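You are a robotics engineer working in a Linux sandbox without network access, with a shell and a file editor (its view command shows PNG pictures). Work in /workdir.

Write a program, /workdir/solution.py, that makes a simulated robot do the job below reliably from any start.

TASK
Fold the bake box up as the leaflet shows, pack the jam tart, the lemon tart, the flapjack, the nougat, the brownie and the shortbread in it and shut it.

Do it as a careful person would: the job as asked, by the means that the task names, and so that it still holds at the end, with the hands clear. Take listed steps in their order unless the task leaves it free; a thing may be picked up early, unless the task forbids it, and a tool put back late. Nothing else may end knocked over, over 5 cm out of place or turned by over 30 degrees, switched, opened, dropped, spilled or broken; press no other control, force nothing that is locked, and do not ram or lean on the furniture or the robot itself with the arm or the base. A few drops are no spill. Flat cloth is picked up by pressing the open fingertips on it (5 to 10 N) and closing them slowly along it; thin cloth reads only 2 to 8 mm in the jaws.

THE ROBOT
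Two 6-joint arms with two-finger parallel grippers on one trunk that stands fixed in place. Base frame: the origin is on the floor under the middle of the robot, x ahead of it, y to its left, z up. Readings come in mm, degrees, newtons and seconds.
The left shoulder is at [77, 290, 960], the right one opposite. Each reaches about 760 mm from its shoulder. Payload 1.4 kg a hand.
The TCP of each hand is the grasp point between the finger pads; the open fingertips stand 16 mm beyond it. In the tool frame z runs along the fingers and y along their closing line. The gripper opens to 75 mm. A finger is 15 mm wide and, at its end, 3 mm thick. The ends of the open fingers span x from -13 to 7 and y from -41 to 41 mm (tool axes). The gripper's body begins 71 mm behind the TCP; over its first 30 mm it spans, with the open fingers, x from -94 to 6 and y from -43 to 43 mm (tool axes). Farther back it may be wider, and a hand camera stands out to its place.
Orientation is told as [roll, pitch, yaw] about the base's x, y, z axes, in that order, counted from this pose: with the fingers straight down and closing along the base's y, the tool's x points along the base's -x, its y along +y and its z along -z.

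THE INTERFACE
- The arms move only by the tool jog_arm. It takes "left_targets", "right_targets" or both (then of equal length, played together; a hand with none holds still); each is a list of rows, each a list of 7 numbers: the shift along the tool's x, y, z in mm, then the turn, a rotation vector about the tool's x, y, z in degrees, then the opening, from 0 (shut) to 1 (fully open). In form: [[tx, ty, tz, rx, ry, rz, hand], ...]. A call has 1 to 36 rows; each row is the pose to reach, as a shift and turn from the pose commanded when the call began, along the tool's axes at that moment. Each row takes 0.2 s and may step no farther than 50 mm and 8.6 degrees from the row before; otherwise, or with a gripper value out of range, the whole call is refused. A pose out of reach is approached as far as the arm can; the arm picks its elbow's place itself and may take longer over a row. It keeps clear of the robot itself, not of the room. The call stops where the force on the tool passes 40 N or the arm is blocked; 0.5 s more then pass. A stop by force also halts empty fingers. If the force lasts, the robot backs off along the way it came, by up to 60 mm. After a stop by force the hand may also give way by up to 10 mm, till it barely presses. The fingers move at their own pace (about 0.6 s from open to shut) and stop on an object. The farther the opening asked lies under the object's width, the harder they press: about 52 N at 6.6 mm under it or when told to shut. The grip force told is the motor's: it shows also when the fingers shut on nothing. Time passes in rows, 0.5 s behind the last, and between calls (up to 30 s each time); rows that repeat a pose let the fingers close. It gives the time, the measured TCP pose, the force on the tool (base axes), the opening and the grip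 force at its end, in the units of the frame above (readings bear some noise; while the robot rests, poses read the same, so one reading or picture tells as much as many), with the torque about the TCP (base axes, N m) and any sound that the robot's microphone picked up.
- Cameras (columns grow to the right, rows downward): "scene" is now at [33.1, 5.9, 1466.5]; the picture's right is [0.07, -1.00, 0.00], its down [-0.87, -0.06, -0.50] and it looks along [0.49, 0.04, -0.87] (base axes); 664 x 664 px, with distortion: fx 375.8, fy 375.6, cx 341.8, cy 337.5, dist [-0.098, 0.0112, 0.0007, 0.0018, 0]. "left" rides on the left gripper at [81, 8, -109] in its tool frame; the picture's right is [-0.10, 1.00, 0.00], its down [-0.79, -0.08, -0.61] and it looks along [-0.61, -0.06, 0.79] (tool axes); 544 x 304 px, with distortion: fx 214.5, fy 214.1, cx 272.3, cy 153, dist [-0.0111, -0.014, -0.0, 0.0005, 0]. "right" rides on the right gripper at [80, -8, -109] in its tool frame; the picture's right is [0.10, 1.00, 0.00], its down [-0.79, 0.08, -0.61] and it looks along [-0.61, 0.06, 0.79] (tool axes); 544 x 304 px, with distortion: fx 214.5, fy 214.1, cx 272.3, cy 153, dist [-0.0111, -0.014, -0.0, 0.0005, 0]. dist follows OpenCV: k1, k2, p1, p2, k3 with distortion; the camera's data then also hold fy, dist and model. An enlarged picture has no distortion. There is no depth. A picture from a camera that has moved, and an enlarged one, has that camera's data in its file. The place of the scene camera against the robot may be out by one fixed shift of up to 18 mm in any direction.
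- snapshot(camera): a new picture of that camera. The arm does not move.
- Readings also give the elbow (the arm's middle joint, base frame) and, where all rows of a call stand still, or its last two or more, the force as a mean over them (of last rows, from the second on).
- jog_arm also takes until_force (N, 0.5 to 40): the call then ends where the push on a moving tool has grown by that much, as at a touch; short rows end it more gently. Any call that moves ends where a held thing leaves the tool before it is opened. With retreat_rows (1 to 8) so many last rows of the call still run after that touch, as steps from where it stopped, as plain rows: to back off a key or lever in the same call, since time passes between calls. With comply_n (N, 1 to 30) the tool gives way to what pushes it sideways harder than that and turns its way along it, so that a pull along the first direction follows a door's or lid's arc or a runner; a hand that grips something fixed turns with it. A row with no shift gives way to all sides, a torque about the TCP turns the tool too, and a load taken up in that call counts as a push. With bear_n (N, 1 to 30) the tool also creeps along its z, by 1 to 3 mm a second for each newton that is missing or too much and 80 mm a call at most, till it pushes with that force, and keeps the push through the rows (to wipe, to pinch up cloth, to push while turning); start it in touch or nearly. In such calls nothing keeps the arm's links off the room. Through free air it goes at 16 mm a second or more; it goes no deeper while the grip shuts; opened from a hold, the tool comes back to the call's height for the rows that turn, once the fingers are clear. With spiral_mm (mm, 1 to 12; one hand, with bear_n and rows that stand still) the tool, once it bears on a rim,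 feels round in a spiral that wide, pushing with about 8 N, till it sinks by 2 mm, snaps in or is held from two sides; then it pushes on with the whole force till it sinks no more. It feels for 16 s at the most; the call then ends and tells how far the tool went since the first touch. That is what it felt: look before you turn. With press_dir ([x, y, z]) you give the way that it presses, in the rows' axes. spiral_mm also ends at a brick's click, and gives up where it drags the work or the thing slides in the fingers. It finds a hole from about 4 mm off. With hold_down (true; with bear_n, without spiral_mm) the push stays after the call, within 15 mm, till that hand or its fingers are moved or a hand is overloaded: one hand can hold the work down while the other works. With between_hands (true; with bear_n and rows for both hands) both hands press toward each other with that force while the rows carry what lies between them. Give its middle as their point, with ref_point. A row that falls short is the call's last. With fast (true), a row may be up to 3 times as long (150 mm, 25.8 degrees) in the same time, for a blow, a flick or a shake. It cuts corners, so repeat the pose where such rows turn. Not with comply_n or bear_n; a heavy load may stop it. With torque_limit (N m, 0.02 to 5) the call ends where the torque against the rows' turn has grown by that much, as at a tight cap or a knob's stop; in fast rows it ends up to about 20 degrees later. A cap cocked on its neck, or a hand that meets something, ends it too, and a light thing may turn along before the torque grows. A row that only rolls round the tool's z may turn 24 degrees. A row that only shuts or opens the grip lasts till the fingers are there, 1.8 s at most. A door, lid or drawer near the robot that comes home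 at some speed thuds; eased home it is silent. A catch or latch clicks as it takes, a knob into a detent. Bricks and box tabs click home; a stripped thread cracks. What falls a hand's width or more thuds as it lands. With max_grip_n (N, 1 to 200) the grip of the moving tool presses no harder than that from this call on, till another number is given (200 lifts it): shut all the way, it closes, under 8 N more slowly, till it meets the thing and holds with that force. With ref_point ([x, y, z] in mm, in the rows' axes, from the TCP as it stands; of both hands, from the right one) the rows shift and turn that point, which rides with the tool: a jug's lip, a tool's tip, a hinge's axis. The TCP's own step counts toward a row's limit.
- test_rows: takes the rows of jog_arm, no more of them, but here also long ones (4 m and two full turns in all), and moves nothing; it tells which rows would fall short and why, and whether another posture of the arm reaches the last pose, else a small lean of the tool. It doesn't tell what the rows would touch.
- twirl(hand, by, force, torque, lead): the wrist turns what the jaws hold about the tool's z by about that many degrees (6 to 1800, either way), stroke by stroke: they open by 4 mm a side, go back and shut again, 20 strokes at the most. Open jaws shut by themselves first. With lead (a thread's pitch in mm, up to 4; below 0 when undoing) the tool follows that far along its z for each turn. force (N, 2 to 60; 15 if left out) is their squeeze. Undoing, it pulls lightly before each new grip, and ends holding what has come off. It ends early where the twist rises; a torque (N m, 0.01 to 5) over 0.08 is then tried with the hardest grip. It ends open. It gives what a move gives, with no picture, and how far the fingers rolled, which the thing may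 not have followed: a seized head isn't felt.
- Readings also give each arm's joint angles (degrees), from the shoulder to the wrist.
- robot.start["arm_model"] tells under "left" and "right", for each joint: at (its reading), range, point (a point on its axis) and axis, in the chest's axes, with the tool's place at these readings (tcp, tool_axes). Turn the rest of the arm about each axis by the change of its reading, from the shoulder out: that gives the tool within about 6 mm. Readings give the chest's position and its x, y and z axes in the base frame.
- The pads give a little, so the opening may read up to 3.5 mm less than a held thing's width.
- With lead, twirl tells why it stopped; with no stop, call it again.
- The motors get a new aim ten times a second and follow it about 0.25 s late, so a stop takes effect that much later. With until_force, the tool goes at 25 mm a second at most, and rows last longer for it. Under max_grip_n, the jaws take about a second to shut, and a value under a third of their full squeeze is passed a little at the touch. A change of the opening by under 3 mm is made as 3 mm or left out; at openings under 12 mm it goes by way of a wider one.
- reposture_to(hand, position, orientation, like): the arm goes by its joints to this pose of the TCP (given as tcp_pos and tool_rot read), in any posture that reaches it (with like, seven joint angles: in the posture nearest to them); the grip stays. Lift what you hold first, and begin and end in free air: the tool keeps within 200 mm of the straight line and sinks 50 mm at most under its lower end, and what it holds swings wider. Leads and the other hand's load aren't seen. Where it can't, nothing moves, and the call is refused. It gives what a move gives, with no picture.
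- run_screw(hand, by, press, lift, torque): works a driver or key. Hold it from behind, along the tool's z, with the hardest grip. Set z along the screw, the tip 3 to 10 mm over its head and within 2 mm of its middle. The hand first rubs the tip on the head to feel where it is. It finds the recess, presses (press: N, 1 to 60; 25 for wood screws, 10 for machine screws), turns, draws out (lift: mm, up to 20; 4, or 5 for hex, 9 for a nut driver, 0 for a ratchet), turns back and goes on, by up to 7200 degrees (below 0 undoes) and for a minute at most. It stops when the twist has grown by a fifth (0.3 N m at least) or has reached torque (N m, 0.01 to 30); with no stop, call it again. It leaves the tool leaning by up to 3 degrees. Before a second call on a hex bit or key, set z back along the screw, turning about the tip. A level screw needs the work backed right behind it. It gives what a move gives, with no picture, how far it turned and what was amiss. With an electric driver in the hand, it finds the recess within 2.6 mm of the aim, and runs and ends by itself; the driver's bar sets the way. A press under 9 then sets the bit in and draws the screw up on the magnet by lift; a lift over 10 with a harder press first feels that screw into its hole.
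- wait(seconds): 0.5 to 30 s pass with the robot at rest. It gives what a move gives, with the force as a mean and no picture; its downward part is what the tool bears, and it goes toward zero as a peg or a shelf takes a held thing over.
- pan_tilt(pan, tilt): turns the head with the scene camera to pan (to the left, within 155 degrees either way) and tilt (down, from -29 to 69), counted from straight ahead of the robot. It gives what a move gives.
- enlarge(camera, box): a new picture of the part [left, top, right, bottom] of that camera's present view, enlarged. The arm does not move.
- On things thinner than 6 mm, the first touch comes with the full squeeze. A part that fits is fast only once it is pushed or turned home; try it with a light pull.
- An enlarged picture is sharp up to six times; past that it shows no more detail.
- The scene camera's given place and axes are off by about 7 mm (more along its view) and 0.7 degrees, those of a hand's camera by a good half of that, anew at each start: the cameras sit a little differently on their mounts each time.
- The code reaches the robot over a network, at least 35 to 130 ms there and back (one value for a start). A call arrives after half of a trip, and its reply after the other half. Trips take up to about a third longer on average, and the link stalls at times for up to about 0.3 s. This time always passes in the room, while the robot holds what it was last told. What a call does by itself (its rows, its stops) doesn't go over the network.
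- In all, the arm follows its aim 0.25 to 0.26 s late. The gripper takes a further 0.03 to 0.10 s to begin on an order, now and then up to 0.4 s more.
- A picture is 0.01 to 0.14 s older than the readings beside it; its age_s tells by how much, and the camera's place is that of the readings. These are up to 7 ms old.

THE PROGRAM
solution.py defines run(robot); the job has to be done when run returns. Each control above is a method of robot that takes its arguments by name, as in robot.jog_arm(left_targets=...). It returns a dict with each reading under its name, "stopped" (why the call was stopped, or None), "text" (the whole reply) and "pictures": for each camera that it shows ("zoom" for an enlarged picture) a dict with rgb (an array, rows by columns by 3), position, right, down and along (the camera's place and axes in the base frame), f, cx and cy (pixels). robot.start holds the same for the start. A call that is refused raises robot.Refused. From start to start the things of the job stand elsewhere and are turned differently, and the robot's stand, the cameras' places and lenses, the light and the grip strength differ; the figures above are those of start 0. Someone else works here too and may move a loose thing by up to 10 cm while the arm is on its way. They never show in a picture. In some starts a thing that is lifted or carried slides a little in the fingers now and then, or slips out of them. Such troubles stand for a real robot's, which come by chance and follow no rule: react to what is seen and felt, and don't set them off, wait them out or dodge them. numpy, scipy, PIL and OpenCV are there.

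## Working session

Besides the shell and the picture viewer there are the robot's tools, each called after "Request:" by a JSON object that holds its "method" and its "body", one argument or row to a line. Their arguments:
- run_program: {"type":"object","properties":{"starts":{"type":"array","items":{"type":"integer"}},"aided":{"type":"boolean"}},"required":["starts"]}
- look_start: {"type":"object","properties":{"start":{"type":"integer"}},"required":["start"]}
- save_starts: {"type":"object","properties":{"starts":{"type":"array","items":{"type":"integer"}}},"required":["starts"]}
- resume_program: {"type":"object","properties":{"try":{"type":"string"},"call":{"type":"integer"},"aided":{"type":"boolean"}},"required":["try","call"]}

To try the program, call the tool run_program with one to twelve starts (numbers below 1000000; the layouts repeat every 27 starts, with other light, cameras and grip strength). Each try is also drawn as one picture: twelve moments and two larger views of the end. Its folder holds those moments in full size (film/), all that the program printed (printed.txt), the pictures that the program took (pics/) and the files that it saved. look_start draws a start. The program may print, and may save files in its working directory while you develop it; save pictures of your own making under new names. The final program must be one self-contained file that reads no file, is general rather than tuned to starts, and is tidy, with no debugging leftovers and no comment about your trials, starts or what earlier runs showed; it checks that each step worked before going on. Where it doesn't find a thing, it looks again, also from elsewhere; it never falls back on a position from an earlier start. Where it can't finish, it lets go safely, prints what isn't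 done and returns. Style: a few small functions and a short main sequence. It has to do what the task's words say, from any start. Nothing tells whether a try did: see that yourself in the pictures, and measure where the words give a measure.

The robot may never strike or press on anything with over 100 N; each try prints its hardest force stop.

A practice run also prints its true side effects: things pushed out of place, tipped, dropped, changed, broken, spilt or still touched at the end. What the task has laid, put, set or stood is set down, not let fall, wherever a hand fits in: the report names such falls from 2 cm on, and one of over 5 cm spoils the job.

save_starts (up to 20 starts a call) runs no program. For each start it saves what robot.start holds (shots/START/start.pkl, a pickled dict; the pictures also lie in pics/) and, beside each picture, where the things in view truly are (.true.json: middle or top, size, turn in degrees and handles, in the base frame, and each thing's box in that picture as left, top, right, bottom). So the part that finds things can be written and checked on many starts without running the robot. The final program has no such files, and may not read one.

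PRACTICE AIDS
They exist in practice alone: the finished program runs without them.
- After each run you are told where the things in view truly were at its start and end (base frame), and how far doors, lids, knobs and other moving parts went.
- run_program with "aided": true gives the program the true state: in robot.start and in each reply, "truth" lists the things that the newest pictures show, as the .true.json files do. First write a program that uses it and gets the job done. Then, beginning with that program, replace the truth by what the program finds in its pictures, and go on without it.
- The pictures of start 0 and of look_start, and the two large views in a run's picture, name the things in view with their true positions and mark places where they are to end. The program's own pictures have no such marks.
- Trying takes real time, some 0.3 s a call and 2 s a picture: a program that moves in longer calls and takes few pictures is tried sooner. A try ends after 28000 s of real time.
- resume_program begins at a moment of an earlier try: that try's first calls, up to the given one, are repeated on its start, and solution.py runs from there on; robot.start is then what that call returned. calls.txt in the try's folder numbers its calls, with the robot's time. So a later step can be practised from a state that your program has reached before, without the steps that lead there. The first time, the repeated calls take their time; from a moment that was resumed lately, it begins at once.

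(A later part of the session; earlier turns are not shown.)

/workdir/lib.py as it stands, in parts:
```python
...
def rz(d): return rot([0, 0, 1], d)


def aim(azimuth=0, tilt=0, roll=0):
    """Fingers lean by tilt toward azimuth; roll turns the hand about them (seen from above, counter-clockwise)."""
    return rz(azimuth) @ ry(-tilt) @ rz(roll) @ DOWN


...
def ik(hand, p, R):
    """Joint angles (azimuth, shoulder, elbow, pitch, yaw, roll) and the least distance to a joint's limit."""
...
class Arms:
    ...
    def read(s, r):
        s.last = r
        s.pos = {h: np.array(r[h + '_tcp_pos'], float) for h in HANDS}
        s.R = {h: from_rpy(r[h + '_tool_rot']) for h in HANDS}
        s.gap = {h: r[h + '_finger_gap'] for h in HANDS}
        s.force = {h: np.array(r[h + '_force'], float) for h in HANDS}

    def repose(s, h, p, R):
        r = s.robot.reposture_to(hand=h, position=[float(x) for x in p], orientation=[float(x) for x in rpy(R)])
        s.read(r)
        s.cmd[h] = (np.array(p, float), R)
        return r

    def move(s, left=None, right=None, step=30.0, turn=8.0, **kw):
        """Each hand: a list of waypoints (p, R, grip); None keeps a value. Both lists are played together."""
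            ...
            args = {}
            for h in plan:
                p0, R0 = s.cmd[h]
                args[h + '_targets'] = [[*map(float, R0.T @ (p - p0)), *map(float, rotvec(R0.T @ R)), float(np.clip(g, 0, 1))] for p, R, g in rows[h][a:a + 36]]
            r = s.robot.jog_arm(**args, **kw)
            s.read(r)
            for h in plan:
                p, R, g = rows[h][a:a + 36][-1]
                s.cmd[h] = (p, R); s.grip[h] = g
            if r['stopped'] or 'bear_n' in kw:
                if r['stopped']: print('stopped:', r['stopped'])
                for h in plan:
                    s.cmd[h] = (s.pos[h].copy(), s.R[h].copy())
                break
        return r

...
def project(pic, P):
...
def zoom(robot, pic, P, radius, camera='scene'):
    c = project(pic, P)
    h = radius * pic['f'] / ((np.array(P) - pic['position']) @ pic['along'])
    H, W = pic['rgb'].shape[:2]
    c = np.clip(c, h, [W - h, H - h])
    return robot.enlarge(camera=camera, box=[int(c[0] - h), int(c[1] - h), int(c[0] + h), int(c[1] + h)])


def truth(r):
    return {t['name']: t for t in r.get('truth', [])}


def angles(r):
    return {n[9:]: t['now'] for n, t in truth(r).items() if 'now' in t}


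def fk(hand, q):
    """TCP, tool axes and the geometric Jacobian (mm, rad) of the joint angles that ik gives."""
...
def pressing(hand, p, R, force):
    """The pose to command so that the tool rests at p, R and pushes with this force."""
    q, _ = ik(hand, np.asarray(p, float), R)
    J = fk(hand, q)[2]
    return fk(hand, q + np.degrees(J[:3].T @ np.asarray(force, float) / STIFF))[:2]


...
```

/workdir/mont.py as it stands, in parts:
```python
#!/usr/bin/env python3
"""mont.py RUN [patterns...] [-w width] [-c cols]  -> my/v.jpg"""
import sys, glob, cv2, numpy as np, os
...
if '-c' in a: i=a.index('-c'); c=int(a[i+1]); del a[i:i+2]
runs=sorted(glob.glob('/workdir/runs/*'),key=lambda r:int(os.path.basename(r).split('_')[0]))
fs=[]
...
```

```bash
cd /workdir; python3 - <<'EOF'
s=open('lib.py').read()
s=s.replace("""                s.cmd[h] = (p, R); s.grip[h] = g
""","""                s.cmd[h] = (p, R); s.grip[h] = g
                q = ik(h, s.pos[h], s.R[h])[0]
                with open('k.txt', 'a') as f:
                    print(*np.radians(ik(h, p, R)[0] - q), *(fk(h, q)[2].T @ np.r_[s.force[h] / 1000, r[h + '_ft_torque']]), file=f)
""")
open('lib.py','w').write(s)
EOF
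cat > solution.py <<'EOF'
import sys
sys.path.insert(0,'/workdir')
from lib import *
def run(robot):
    A=Arms(robot); sc=robot.start['pictures']['scene']
    b=truth(robot.start)['bake box']; C=np.array([*b['centre'][:2],740.]); B=rz(b['yaw'])
    W=lambda u,v,z: C+B@np.array([u,v,z],float)
    RL=aim(-90,20,90); RR=aim(60,25,-60)
    A.repose('left',W(-165,0,150),RL); A.repose('right',W(130,0,200),RR)
    A.move(right=[(W(60,0,40),RR,0)])
    A.move(right=[(W(60,0,16),)],step=10)
    A.move(right=[pressing('right',W(60,0,18),RR,[0,0,-14])],step=10)
    up=np.array([0,0,1.]); d=rz(-90)[:,0]; RL=aim(-90,7,90); tip=np.array([0,39,15.]); L=47
    at=lambda s,z,f=0,fz=0: pressing('left',W(-138.7,0,z)+s*d-RL@tip,RL,f*d+fz*up)
    def rep(t):
        e=A.pos['left']+A.R['left']@tip-W(-138.7,0,0); an=angles(A.last)
        print(t,'s,z %.1f %.1f'%(e@d,e[2]),'F %.1f %.1f'%(A.force['left']@d,A.force['left'][2]),an.get('left side'))
    def arc(a,N=4,f=2):
        c,s=np.cos(np.radians(a)),np.sin(np.radians(a))
        return at(2+L*(1-c),L*s,N*c+f*s,-N*s+f*c+1)
    for attempt in range(3):
        A.move(left=[(A.cmd['left'][0]+[0,0,40],),(*at(-12,40),1)])
        A.move(left=[at(-10,5),at(-8,0,0,-2)],step=10)
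        A.move(left=[at(2,0,6,-2),at(2,0,4,-1)],step=5); rep('in')
        A.move(left=[arc(0),arc(5)],step=.7); rep(5)
        for a in (10,20,30,40,50):
            A.move(left=[arc(a-5),arc(a)],step=1.2); rep(a)
            if angles(A.last).get('left side',0)<a/3: break
        else:
            break
    zoom(robot,sc,W(-110,0,20),70)
    A.move(left=[at(5,60)],step=5); rep('off')
    robot.wait(seconds=10); 
    A.move(left=[at(-30,50)],step=15); rep('off10')
    zoom(robot,sc,W(-110,0,20),70)
EOF
```

```text
(no output)
```

Request:
{"method": "run_program", "body": {
  "starts": [18],
  "aided": true
}}

```text
start 18: the program ran to its end; ended at 64 s after 29 calls; force stops 0; side effects: bake box is still touched; picture: runs/010_start18/film.png
truly, at the start (base frame, mm): bake box middle [405.0, 189.0, 741.0], turned -89.0 degrees; jam tart middle [385.0, -54.0, 752.0], turned -176.0 degrees; bake box inside top [407.0, 189.0, 743.0], turned -89.0 degrees; lemon tart middle [309.0, -53.0, 752.0], turned 172.0 degrees; flapjack middle [384.0, -129.0, 753.0], turned -177.0 degrees; nougat middle [308.0, -128.0, 754.0], turned 176.0 degrees; brownie middle [383.0, -204.0, 754.0], turned -173.0 degrees; shortbread middle [307.0, -203.0, 752.0], turned 174.0 degrees; baking tray middle [346.0, -129.0, 744.0], turned 179.0 degrees; bake box right front ear middle [304.0, 72.0, 741.0], turned to -0.0 degrees (shut 90.0, open 0.0); bake box front wall middle [305.0, 187.0, 741.0], turned to -0.0 degrees (shut 90.0, open 0.0); bake box right side middle [407.0, 73.0, 741.0], turned to 0.0 degrees (shut 90.0, open 0.0); bake box wall top middle [278.0, 186.0, 741.0], turned to -0.0 degrees (shut 90.0, open 0.0); bake box inner wall middle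 [251.0, 186.0, 741.0], turned to 0.0 degrees (shut 90.0, open 0.0); bake box right back ear middle [507.0, 75.0, 741.0], turned to 0.0 degrees (shut 90.0, open 0.0); bake box left front ear middle [300.0, 302.0, 741.0], turned to -0.0 degrees (shut 90.0, open 0.0)
truly, at the end (base frame, mm): bake box middle [405.0, 188.0, 741.0], turned -89.0 degrees; jam tart middle [385.0, -54.0, 752.0], turned -176.0 degrees; bake box inside top [407.0, 188.0, 743.0], turned -89.0 degrees; lemon tart middle [309.0, -53.0, 752.0], turned 172.0 degrees; flapjack middle [384.0, -129.0, 753.0], turned -177.0 degrees; nougat middle [308.0, -128.0, 754.0], turned 176.0 degrees; brownie middle [383.0, -204.0, 754.0], turned -173.0 degrees; shortbread middle [307.0, -203.0, 752.0], turned 174.0 degrees; bake box right side middle [407.0, 73.0, 741.0], turned to 0.0 degrees (shut 90.0, open 0.0); bake box left side middle [403.0, 304.0, 741.0], turned to 0.0 degrees (shut 90.0, open 0.0); bake box front wall middle [305.0, 187.0, 742.0], turned to 0.0 degrees (shut 90.0, open 0.0); bake box right front ear middle [304.0, 72.0, 742.0], turned to -0.0 degrees (shut 90.0, open 0.0); bake box back wall middle [505.0, 190.0, 741.0], turned to 0.0 degrees (shut 90.0, open 0.0); bake box right back ear middle [507.0, 75.0, 742.0], turned to 0.0 degrees (shut 90.0, open 0.0); bake box left back ear middle [503.0, 305.0, 742.0], turned to 0.0 degrees (shut 90.0, open 0.0); bake box left front ear middle [301.0, 302.0, 742.0], turned to 0.0 degrees (shut 90.0, open 0.0)
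truly, parts that move: bake box right front ear turns from 90 (shut) to 0 (open) degrees: -0 at the start, -0 to -0 on the way, -0 at the end; bake box front wall turns from 90 (shut) to 0 (open) degrees: -0 at the start, -0 to -0 on the way, 0 at the end; bake box right side turns from 90 (shut) to 0 (open) degrees: 0 at the start, 0 to 0 on the way, 0 at the end; bake box wall top turns from 90 (shut) to 0 (open) degrees: -0 at the start, -0 to -0 on the way, -0 at the end; bake box inner wall turns from 90 (shut) to 0 (open) degrees: 0 at the start, 0 to 0 on the way, -0 at the end; bake box right back ear turns from 90 (shut) to 0 (open) degrees: 0 at the start, 0 to 0 on the way, 0 at the end; bake box left front ear turns from 90 (shut) to 0 (open) degrees: -0 at the start, -0 to -0 on the way, 0 at the end; bake box left side turns from 90 (shut) to 0 (open) degrees: 0 at the start, 0 to 9.8 on the way, 0 at the end
in s,z 2.6 0.6 F -4.1 2.8 -0.0
5 s,z 3.0 3.4 F -5.1 -1.0 3.0
10 s,z 3.1 6.1 F -5.9 -2.5 5.5
20 s,z 3.8 10.2 F -5.1 -3.3 9.8
30 s,z 24.9 19.6 F 0.0 -2.6 -0.0
in s,z 2.6 0.7 F -3.5 0.8 -0.0
5 s,z 2.9 3.6 F -4.5 -0.9 2.6
10 s,z 2.8 6.2 F -2.7 -1.8 5.7
20 s,z 21.3 13.8 F -0.1 -0.8 0.4
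in s,z 2.6 0.8 F -4.2 0.2 0.4
5 s,z 3.0 3.6 F -4.0 -2.3 2.8
10 s,z 3.0 5.7 F -3.8 -1.0 5.7
20 s,z 24.8 14.2 F -0.4 -0.9 -0.0
off s,z 7.1 56.1 F -0.4 -0.5 -0.0
off10 s,z -28.1 51.0 F 1.2 0.6 0.0
```

```bash
cd /workdir; python3 - <<'EOF'
import numpy as np,glob
d=np.loadtxt(sorted(glob.glob('runs/*/k.txt'))[-1])
for j in range(6):
    x,y=d[:,j],-d[:,6+j]; k=x@y/(x@x); print(j,round(k,1),'resid',np.std(y-k*x).round(2),'max',np.abs(y).max().round(2))
EOF
```

```text
0 71.9 resid 0.3 max 2.05
1 70.7 resid 0.63 max 7.38
2 88.2 resid 1.08 max 4.84
3 18.5 resid 0.64 max 1.64
4 11.4 resid 0.12 max 1.07
5 10.9 resid 0.06 max 0.29
```

```bash
cd /workdir; python3 - <<'EOF'
import numpy as np,glob
np.set_printoptions(precision=2,suppress=True,linewidth=200)
d=np.loadtxt(sorted(glob.glob('runs/*/k.txt'))[-1])
print(np.c_[np.degrees(d[:,:6]),-d[:,6:]][:12])
for j in range(6):
    x,y=d[3:,j],-d[3:,6+j]; k=np.polyfit(x,y,1); print(j,k,'resid',np.std(y-np.polyval(k,x)).round(2))
EOF
```

```text
[[ 0.18  0.26 -0.1  -0.53 -0.26  0.34 -0.14 -1.02 -2.16 -1.64 -0.15  0.18]
 [ 0.12  0.15  0.59 -0.48 -0.27  0.28  0.2   0.53  0.15 -0.09  0.    0.  ]
 [ 0.12  5.26  2.52  5.82 -2.96 -1.06  0.44  7.38  4.84  1.59 -0.44 -0.29]
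 [-0.18  0.36  0.13 -0.14  0.22 -0.28  0.    0.42  1.07  0.67  0.04 -0.06]
 [-0.18  0.49  0.3  -0.39  0.22 -0.32  0.04  1.24  0.66 -0.11  0.01 -0.02]
 [-1.26  0.27  0.34 -0.27 -2.97 -0.85 -1.47  0.63 -0.19 -0.46 -0.76 -0.09]
 [-1.12 -0.59 -0.39  1.15 -3.82 -0.92 -1.77 -0.55 -0.6  -0.23 -0.85 -0.2 ]
 [-1.21 -0.69 -0.4   1.28 -3.9  -1.   -2.05 -0.22  0.82  0.84 -1.07 -0.28]
 [-1.38 -1.09 -0.41  1.59 -4.17 -1.15 -1.76 -1.01 -0.48  0.19 -0.92 -0.24]
 [-0.28 -0.46 -0.53  0.74 -0.9  -0.11 -0.12 -0.14  1.01  1.02 -0.1  -0.03]
 [-0.01  0.25  0.09  0.06  0.12  0.09 -0.39  0.4   0.82  0.46 -0.11 -0.07]
 [-0.05  0.51  0.22 -0.41  0.22 -0.19  0.05  1.75  1.06 -0.02 -0.02 -0.02]]
0 [74.27  0.04] resid 0.3
1 [46.48  0.23] resid 0.5
2 [2.72 0.1 ] resid 0.95
3 [27.77 -0.09] resid 0.6
4 [11.23 -0.02] resid 0.12
5 [12.16  0.03] resid 0.06
```

```bash
cd /workdir; cat > solution.py <<'EOF'
import sys
sys.path.insert(0,'/workdir')
from lib import *
def run(robot):
    A=Arms(robot); sc=robot.start['pictures']['scene']
    b=truth(robot.start)['bake box']; C=np.array([*b['centre'][:2],740.]); B=rz(b['yaw'])
    W=lambda u,v,z: C+B@np.array([u,v,z],float)
    RL=aim(-90,20,90); RR=aim(60,25,-60)
    A.repose('left',W(-165,0,150),RL); A.repose('right',W(130,0,200),RR)
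    A.move(right=[(W(30,-20,40),RR,0)])
    A.move(right=[(W(30,-20,16),)],step=10)
    A.move(right=[pressing('right',W(30,-20,18),RR,[0,0,-14])],step=10)
    def K(h):
        r=robot.wait(seconds=3); A.read(r); q=ik(h,A.pos[h],A.R[h])[0]
        print('dq',(ik(h,*A.cmd[h])[0]-q).round(2).tolist(),'tau',(-fk(h,q)[2].T@np.r_[A.force[h]/1000,r[h+'_ft_torque']]).round(2).tolist())
    K('right')
    up=np.array([0,0,1.]); d=rz(0)[:,0]; RL=aim(0,7,90); tip=np.array([0,-39*np.sign(RL[:,1]@d),15.]); L=59; E=W(-110,-132,0)
    at=lambda s,z,f=0,fz=0: pressing('left',E+z*up+s*d-RL@tip,RL,f*d+fz*up)
    def rep(t):
        e=A.pos['left']+A.R['left']@tip-E; an=angles(A.last)
        print(t,'s,z %.1f %.1f'%(e@d,e[2]),'F %.1f %.1f'%(A.force['left']@d,A.force['left'][2]),an.get('left side'),an.get('left front ear'))
        return e@d
    def arc(a,N=3,f=1):
        c,s=np.cos(np.radians(a)),np.sin(np.radians(a))
        return at(s0+L*(1-c),L*s,N*c+f*s,-N*s+f*c+1)
    for attempt in range(3):
        A.move(left=[(A.cmd['left'][0]+[0,0,40],),(*at(-12,40),1)])
        A.move(left=[at(-8,5),at(-6,0,0,-2)],step=10)
        A.move(left=[at(5,0,3,-2),at(5,0,3,-1)],step=5); s0=rep('in'); K('left')
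        A.move(left=[arc(0),arc(5)],step=1); rep(5)
        for a in (10,20,30,40,50,60):
            A.move(left=[arc(a-5),arc(a)],step=1.5); rep(a)
            if angles(A.last).get('left front ear',0)<a/3: break
        else:
            break
    zoom(robot,sc,W(-110,-90,20),70)
    A.move(left=[arc(a,0,0),at(5,75)],step=5); rep('off')
    robot.wait(seconds=10); 
    A.move(left=[at(-30,70)],step=15); rep('off10')
    zoom(robot,sc,W(-110,-90,20),70)
EOF
```

```text
(no output)
```

Request:
{"method": "run_program", "body": {
  "starts": [18],
  "aided": true
}}

```text
start 18: the program ran to its end; ended at 52 s after 22 calls; force stops 0; side effects: bake box is still touched; picture: runs/011_start18/film.png
truly, at the start (base frame, mm): bake box middle [405.0, 189.0, 741.0], turned -89.0 degrees; jam tart middle [385.0, -54.0, 752.0], turned -176.0 degrees; bake box inside top [407.0, 189.0, 743.0], turned -89.0 degrees; lemon tart middle [309.0, -53.0, 752.0], turned 172.0 degrees; flapjack middle [384.0, -129.0, 753.0], turned -177.0 degrees; nougat middle [308.0, -128.0, 754.0], turned 176.0 degrees; brownie middle [383.0, -204.0, 754.0], turned -173.0 degrees; shortbread middle [307.0, -203.0, 752.0], turned 174.0 degrees; baking tray middle [346.0, -129.0, 744.0], turned 179.0 degrees; bake box right front ear middle [304.0, 72.0, 741.0], turned to -0.0 degrees (shut 90.0, open 0.0); bake box front wall middle [305.0, 187.0, 741.0], turned to -0.0 degrees (shut 90.0, open 0.0); bake box right side middle [407.0, 73.0, 741.0], turned to 0.0 degrees (shut 90.0, open 0.0); bake box wall top middle [278.0, 186.0, 741.0], turned to -0.0 degrees (shut 90.0, open 0.0); bake box inner wall middle [251.0, 186.0, 741.0], turned to 0.0 degrees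 (shut 90.0, open 0.0); bake box right back ear middle [507.0, 75.0, 741.0], turned to 0.0 degrees (shut 90.0, open 0.0); bake box left front ear middle [300.0, 302.0, 741.0], turned to -0.0 degrees (shut 90.0, open 0.0)
truly, at the end (base frame, mm): bake box middle [406.0, 188.0, 741.0], turned -90.0 degrees; jam tart middle [385.0, -54.0, 752.0], turned -176.0 degrees; bake box inside top [407.0, 188.0, 743.0], turned -90.0 degrees; lemon tart middle [309.0, -53.0, 752.0], turned 172.0 degrees; flapjack middle [384.0, -129.0, 753.0], turned -177.0 degrees; nougat middle [308.0, -128.0, 754.0], turned 176.0 degrees; brownie middle [383.0, -204.0, 754.0], turned -173.0 degrees; shortbread middle [307.0, -203.0, 752.0], turned 174.0 degrees; bake box left front ear middle [305.0, 302.0, 754.0], turned to 25.2 degrees (shut 90.0, open 0.0); bake box front wall middle [305.0, 187.0, 742.0], turned to 0.0 degrees (shut 90.0, open 0.0); bake box right side middle [407.0, 73.0, 742.0], turned to 0.0 degrees (shut 90.0, open 0.0); bake box wall top middle [279.0, 187.0, 742.0], turned to -0.0 degrees (shut 90.0, open 0.0); bake box right front ear middle [304.0, 72.0, 742.0], turned to 0.0 degrees (shut 90.0, open 0.0); bake box back wall middle [506.0, 189.0, 741.0], turned to 0.0 degrees (shut 90.0, open 0.0); bake box inner wall middle [252.0, 187.0, 742.0], turned to -0.0 degrees (shut 90.0, open 0.0); bake box left side middle [405.0, 303.0, 741.0], turned to 0.0 degrees (shut 90.0, open 0.0)
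truly, parts that move: bake box right front ear turns from 90 (shut) to 0 (open) degrees: -0 at the start, -0 to -0 on the way, 0 at the end; bake box front wall turns from 90 (shut) to 0 (open) degrees: -0 at the start, -0 to -0 on the way, 0 at the end; bake box right side turns from 90 (shut) to 0 (open) degrees: 0 at the start, 0 to 0 on the way, 0 at the end; bake box wall top turns from 90 (shut) to 0 (open) degrees: -0 at the start, -0 to -0 on the way, -0 at the end; bake box inner wall turns from 90 (shut) to 0 (open) degrees: 0 at the start, 0 to 0 on the way, -0 at the end; bake box right back ear turns from 90 (shut) to 0 (open) degrees: 0 at the start, 0 to 0 on the way, 0 at the end; bake box left front ear turns from 90 (shut) to 0 (open) degrees: -0 at the start, -0 to 54.9 on the way, 25.2 at the end; bake box left side turns from 90 (shut) to 0 (open) degrees: 0 at the start, 0 to 0 on the way, 0 at the end
dq [0.08, 5.29, 2.89, 5.38, -2.75, -1.09] tau [0.13, 7.59, 4.12, 0.85, -0.54, -0.19]
in s,z 3.9 1.4 F -3.5 1.7 -0.0 0.0
dq [-0.25, 0.18, -0.84, -4.52, -0.43, -1.01] tau [0.01, -0.33, -1.21, -0.84, -0.05, -0.15]
5 s,z 4.4 4.8 F -2.5 -2.3 0.0 2.7
10 s,z 4.6 7.9 F -2.4 -1.3 0.0 6.0
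20 s,z 6.7 18.6 F -2.6 -1.1 0.0 16.4
30 s,z 10.7 29.0 F -4.1 0.4 -0.0 26.9
40 s,z 15.1 36.5 F -3.0 -0.3 -0.0 35.4
50 s,z 20.7 43.2 F -4.2 1.3 -0.0 43.7
60 s,z 29.1 50.9 F -2.9 3.3 -0.0 54.9
off s,z 7.6 73.7 F 0.6 0.1 0.0 25.2
off10 s,z -28.3 69.3 F 0.0 0.6 0.0 25.2
```

```bash
cd /workdir; cat > solution.py <<'EOF'
import sys
sys.path.insert(0,'/workdir')
from lib import *
def run(robot):
    A=Arms(robot); sc=robot.start['pictures']['scene']
    b=truth(robot.start)['bake box']; C=np.array([*b['centre'][:2],740.]); B=rz(b['yaw'])
    W=lambda u,v,z: C+B@np.array([u,v,z],float)
    RL=aim(-90,20,90); RR=aim(60,25,-60)
    A.repose('left',W(-165,0,150),RL); A.repose('right',W(130,0,200),RR)
    A.move(right=[(W(70,0,40),RR,0)])
    A.move(right=[(W(70,0,16),)],step=10)
    A.move(right=[pressing('right',W(70,0,18),RR,[0,3,-20])],step=10)
    up=np.array([0,0,1.]); d=rz(-90)[:,0]; RL=aim(-90,7,90); tip=np.array([0,39,15.]); L=47; E=W(-138.7,0,0)
    at=lambda s,z,f=0,fz=0: pressing('left',E+z*up+s*d-RL@tip,RL,f*d+fz*up)
    def rep(t):
        e=A.pos['left']+A.R['left']@tip-E; an=angles(A.last)
        print(t,'s,z %.1f %.1f'%(e@d,e[2]),'F %.1f %.1f'%(A.force['left']@d,A.force['left'][2]),an.get('left side'),truth(A.last).get('bake box',{}).get('centre'))
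        return e@d
    def arc(a,N=8,f=None):
        f=min(a/30,1)*3.5+1 if f is None else f
        c,s=np.cos(np.radians(a)),np.sin(np.radians(a))
        return at(s0+L*(1-c),L*s,N*c+f*s,-N*s+f*c+1)
    for N in (8,11,6):
        A.move(left=[(A.cmd['left'][0]+[0,0,40],),(*at(-12,40),1)])
        A.move(left=[at(-8,5),at(-6,0,0,-2)],step=10)
        A.move(left=[at(3,0,N,-2),at(3,0,N,-1)],step=5); s0=rep('in')
        A.move(left=[arc(0,N),arc(5,N)],step=1.5); rep(5)
        for a in (10,20,30,40,50,60):
            A.move(left=[arc(a-5,N),arc(a,N)],step=2.5); rep(a)
            if angles(A.last).get('left side',0)<a/3: break
        else:
            break
    zoom(robot,sc,W(-110,0,20),70)
    A.move(left=[arc(a,0,0),at(5,65)],step=5); rep('off')
    A.move(left=[at(-30,70)],step=15); rep('off10')
    if angles(A.last).get('left side',0)>8:
        RL=aim(-90,35,90)
        A.move(left=[at(-20,5),at(0,4),at(10,25)],step=8); rep('under')
        for s,z in ((30,32),(47,35),(60,35),(70,35),(78,32),(84,26),(88,18)):
            if s==47: RL=aim(-90,15,90)
            A.move(left=[at(s,z,4,0)],step=5); rep((s,z))
            A.move(left=[at(s-28,z+3)],step=8); rep('   back')
        zoom(robot,sc,W(-90,0,20),90)
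EOF
```

```text
(no output)
```

Request:
{"method": "run_program", "body": {
  "starts": [18],
  "aided": true
}}

```text
start 18: the program ran to its end; ended at 79 s after 43 calls; force stops 0; side effects: bake box is still touched; bake box left side is still touched; picture: runs/012_start18/film.png
truly, at the start (base frame, mm): bake box middle [405.0, 189.0, 741.0], turned -89.0 degrees; jam tart middle [385.0, -54.0, 752.0], turned -176.0 degrees; bake box inside top [407.0, 189.0, 743.0], turned -89.0 degrees; lemon tart middle [309.0, -53.0, 752.0], turned 172.0 degrees; flapjack middle [384.0, -129.0, 753.0], turned -177.0 degrees; nougat middle [308.0, -128.0, 754.0], turned 176.0 degrees; brownie middle [383.0, -204.0, 754.0], turned -173.0 degrees; shortbread middle [307.0, -203.0, 752.0], turned 174.0 degrees; baking tray middle [346.0, -129.0, 744.0], turned 179.0 degrees; bake box right front ear middle [304.0, 72.0, 741.0], turned to -0.0 degrees (shut 90.0, open 0.0); bake box front wall middle [305.0, 187.0, 741.0], turned to -0.0 degrees (shut 90.0, open 0.0); bake box right side middle [407.0, 73.0, 741.0], turned to 0.0 degrees (shut 90.0, open 0.0); bake box wall top middle [278.0, 186.0, 741.0], turned to -0.0 degrees (shut 90.0, open 0.0); bake box inner wall middle [251.0, 186.0, 741.0], turned to 0.0 degrees (shut 90.0, open 0.0); bake box right back ear middle [507.0, 75.0, 741.0], turned to 0.0 degrees (shut 90.0, open 0.0); bake box left front ear middle [300.0, 302.0, 741.0], turned to -0.0 degrees (shut 90.0, open 0.0)
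truly, at the end (base frame, mm): bake box middle [405.0, 188.0, 741.0], turned -89.0 degrees; jam tart middle [385.0, -54.0, 752.0], turned -176.0 degrees; bake box inside top [407.0, 189.0, 743.0], turned -89.0 degrees; lemon tart middle [309.0, -53.0, 752.0], turned 172.0 degrees; flapjack middle [384.0, -129.0, 753.0], turned -177.0 degrees; nougat middle [308.0, -128.0, 754.0], turned 176.0 degrees; brownie middle [383.0, -204.0, 754.0], turned -173.0 degrees; shortbread middle [307.0, -203.0, 752.0], turned 174.0 degrees; bake box left side middle [404.0, 272.0, 764.0], turned to 109.6 degrees (shut 90.0, open 0.0); bake box right side middle [407.0, 73.0, 742.0], turned to 0.0 degrees (shut 90.0, open 0.0); bake box left back ear middle [503.0, 274.0, 764.0], turned to -1.3 degrees (shut 90.0, open 0.0); bake box left front ear middle [301.0, 271.0, 764.0], turned to -1.3 degrees (shut 90.0, open 0.0); bake box right front ear middle [304.0, 72.0, 742.0], turned to -0.0 degrees (shut 90.0, open 0.0); bake box right back ear middle [507.0, 75.0, 742.0], turned to 0.0 degrees (shut 90.0, open 0.0); bake box front wall middle [305.0, 187.0, 742.0], turned to 0.0 degrees (shut 90.0, open 0.0); bake box back wall middle [505.0, 190.0, 741.0], turned to 0.0 degrees (shut 90.0, open 0.0)
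truly, parts that move: bake box right front ear turns from 90 (shut) to 0 (open) degrees: -0 at the start, -0 to -0 on the way, -0 at the end; bake box front wall turns from 90 (shut) to 0 (open) degrees: -0 at the start, -0 to -0 on the way, 0 at the end; bake box right side turns from 90 (shut) to 0 (open) degrees: 0 at the start, 0 to 0 on the way, 0 at the end; bake box wall top turns from 90 (shut) to 0 (open) degrees: -0 at the start, -0 to -0 on the way, -0 at the end; bake box inner wall turns from 90 (shut) to 0 (open) degrees: 0 at the start, 0 to 0 on the way, -0 at the end; bake box right back ear turns from 90 (shut) to 0 (open) degrees: 0 at the start, 0 to 0 on the way, 0 at the end; bake box left front ear turns from 90 (shut) to 0 (open) degrees: -0 at the start, -2.9 to -0 on the way, -1.3 at the end; bake box left side turns from 90 (shut) to 0 (open) degrees: 0 at the start, 0 to 136 on the way, 109.6 at the end
in s,z 4.0 0.6 F -8.8 1.7 -0.0 [405.0, 189.0, 741.0]
5 s,z 4.2 2.5 F -7.9 -2.6 1.4 [405.0, 189.0, 741.0]
10 s,z 4.5 5.4 F -9.3 -2.1 4.9 [405.0, 189.0, 741.0]
20 s,z 5.6 11.4 F -9.7 -2.1 11.9 [405.0, 189.0, 741.0]
30 s,z 7.6 18.2 F -8.1 -2.9 21.0 [405.0, 189.0, 741.0]
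40 s,z 10.3 23.6 F -9.0 -0.6 28.5 [405.0, 189.0, 741.0]
50 s,z 22.2 28.8 F -2.3 -1.7 12.0 [405.0, 189.0, 741.0]
in s,z 6.7 1.0 F -10.7 1.2 11.9 [405.0, 189.0, 741.0]
5 s,z 8.2 5.3 F -9.9 -0.3 17.5 [405.0, 188.0, 741.0]
10 s,z 9.3 9.0 F -11.1 0.7 22.2 [405.0, 188.0, 741.0]
20 s,z 12.1 15.5 F -9.9 -0.6 30.8 [405.0, 188.0, 741.0]
30 s,z 18.1 23.6 F -9.8 3.4 43.4 [405.0, 188.0, 741.0]
40 s,z 22.5 27.9 F -8.5 3.6 51.3 [405.0, 188.0, 741.0]
50 s,z 32.2 31.8 F -6.0 2.2 66.8 [405.0, 188.0, 741.0]
60 s,z 44.9 33.2 F -4.9 4.2 82.4 [405.0, 188.0, 741.0]
off s,z 2.3 61.0 F 0.5 -1.6 41.5 [405.0, 188.0, 741.0]
off10 s,z -31.8 66.2 F 0.2 -0.7 41.5 [405.0, 188.0, 741.0]
under s,z 8.2 21.8 F -2.2 -0.9 41.5 [405.0, 188.0, 741.0]
(30, 32) s,z 31.9 30.3 F -3.3 -0.4 62.0 [405.0, 188.0, 741.0]
   back s,z 3.1 36.1 F 0.1 -1.2 41.5 [405.0, 188.0, 741.0]
(47, 35) s,z 44.0 34.3 F -4.7 1.2 81.5 [405.0, 188.0, 741.0]
   back s,z 17.1 36.3 F 0.6 -1.2 53.3 [405.0, 188.0, 741.0]
(60, 35) s,z 56.4 36.9 F -3.9 0.6 102.1 [405.0, 188.0, 741.0]
   back s,z 30.2 36.7 F -0.7 -0.1 69.3 [405.0, 188.0, 741.0]
(70, 35) s,z 66.1 35.5 F -4.6 -0.2 117.0 [405.0, 188.0, 741.0]
   back s,z 38.9 36.7 F -0.2 0.3 80.4 [405.0, 188.0, 741.0]
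(78, 32) s,z 74.9 34.4 F -3.6 0.4 129.2 [405.0, 188.0, 741.0]
   back s,z 46.3 34.9 F -0.6 -1.3 91.5 [405.0, 188.0, 741.0]
(84, 26) s,z 76.8 29.8 F -4.6 2.0 134.8 [405.0, 188.0, 741.0]
   back s,z 51.0 30.1 F -1.6 3.4 101.8 [405.0, 189.0, 741.0]
(88, 18) s,z 72.7 23.2 F -7.6 4.1 136.0 [405.0, 188.0, 741.0]
   back s,z 55.0 23.4 F -1.4 2.8 109.8 [405.0, 188.0, 741.0]
```

```bash
cd /workdir; cat > my/top.py <<'EOF'
import sys,pickle; sys.path.insert(0,'/workdir')
from lib import *
out=[]
s=3.5
for i in range(27):
    pic=pickle.load(open(f'shots/{i}/start.pkl','rb'))['pictures']['scene']
    xs=np.arange(950,0,-s); ys=np.arange(750,-450,-s)
    P=np.stack(np.broadcast_arrays(xs[:,None],ys[None,:],740.),-1)
    m=project(pic,P).astype('f4'); o=cv2.remap(pic['rgb'][...,::-1],m[...,0],m[...,1],cv2.INTER_LINEAR).copy()
    px=lambda x,y:(int((750-y)/s),int((950-x)/s))
    for x in range(200,900,200):
        for y in range(-400,700,200): cv2.circle(o,px(x,y),2,(255,0,0) if y else (0,0,255),-1)
    for y in (300,-300): cv2.circle(o,px(60,y),int(560/s),(0,255,0),1)
    cv2.putText(o,str(i),(3,14),0,.5,(0,255,0),2); out.append(o)
out+= [out[0]*0]*3
cv2.imwrite('my/v.jpg',np.vstack([np.hstack(out[k*5:k*5+5]) for k in range(6)]))
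EOF
python3 my/top.py
```

```text
(no output)
```

View /workdir/my/v.jpg

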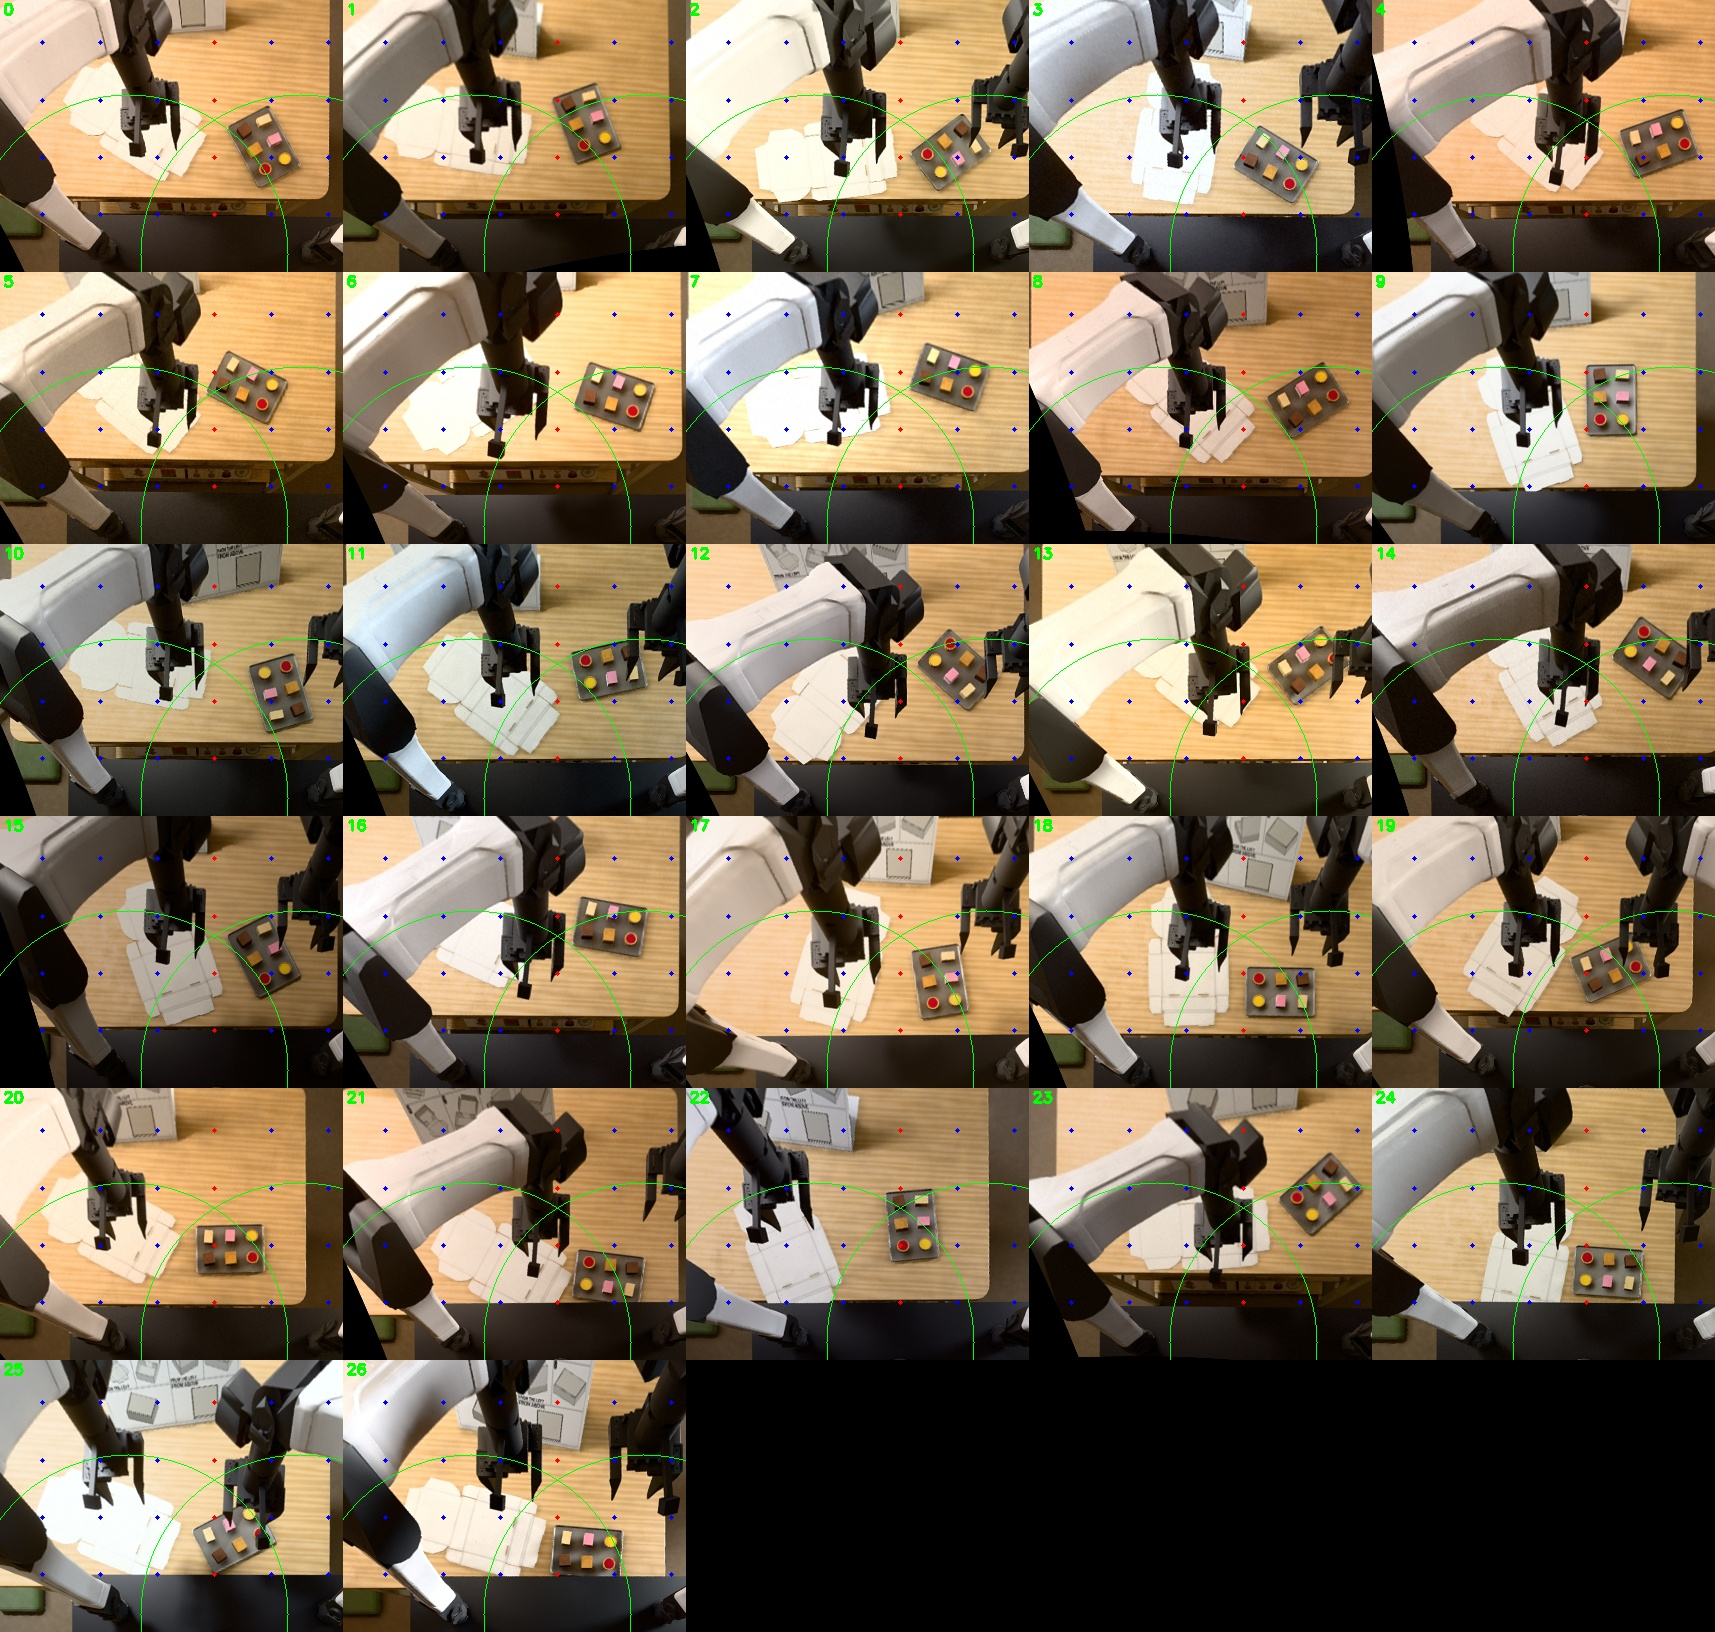

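```bash
cd /workdir; cat >> lib.py <<'EOF'


# ---------------------------------------------------------------- hand model
def hand_points(gap=0.0):
    pts = []
    for z in (15, 5, -5, -17, -30, -42, -55, -68):
        x0, thick = np.interp(-z, [-16, 40, 55, 68], [-8, -50, -68, -94]), np.interp(-z, [-16, 0, 68], [3.5, 6, 20])
        for x in np.linspace(x0, 5, 2 + int(-x0 / 20)):
            pts += [(x, s * (gap / 2 + t), z) for s in (-1, 1) for t in (0, thick)]
    pts += [(x, y, z) for x in np.linspace(-94, 6, 6) for y in np.linspace(-55, 55, 6) for z in (-72, -100)]
    pts += [(-44 + 32 * np.cos(a), 32 * np.sin(a), z) for a in np.arange(8) * np.pi / 4 for z in (-120, -145, -170, -195)]
    pts += [(88 + x, y, -118 + z) for x in (-17, 17) for y in (-22, 22) for z in (-17, 17)]
    pts += [(x, 0, -125 - (80 - x) * 0.3) for x in (0, 20, 40, 60)]
    return np.array(pts, float)
EOF
cat > my/ov.py <<'EOF'
import sys; sys.path.insert(0,'/workdir')
from lib import *
def load(f):
    c=json.load(open(f+'.json')); c={k:(np.array(v) if isinstance(v,list) else v) for k,v in c.items()}; c['rgb']=cv2.imread(f+'.png')[...,::-1].copy(); return c
if __name__=='__main__':
  out=[]
  for f,p,R,g in (('runs/004_start0/pics/002_zoom',[380.2,79.1,1051],aim(-90,90,90),75),('runs/004_start0/pics/005_zoom',[380.2,80.9,1049.3],aim(-90,90,0),75),('runs/005_start18/pics/046_zoom',[403.8,354.5,782.8],aim(-90,0,90),0)):
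    c=load(f); im=(255*(c['rgb'][...,::-1]/255.)**.5).astype('u1').copy()
    for q in project(c,hand_points(g)@R.T+p): cv2.circle(im,tuple(int(x) for x in q),2,(0,255,0),-1)
    out.append(cv2.resize(im,(560,560)))
  cv2.imwrite('my/v.jpg',np.hstack(out))
EOF
python3 my/ov.py
```

```text
(no output)
```

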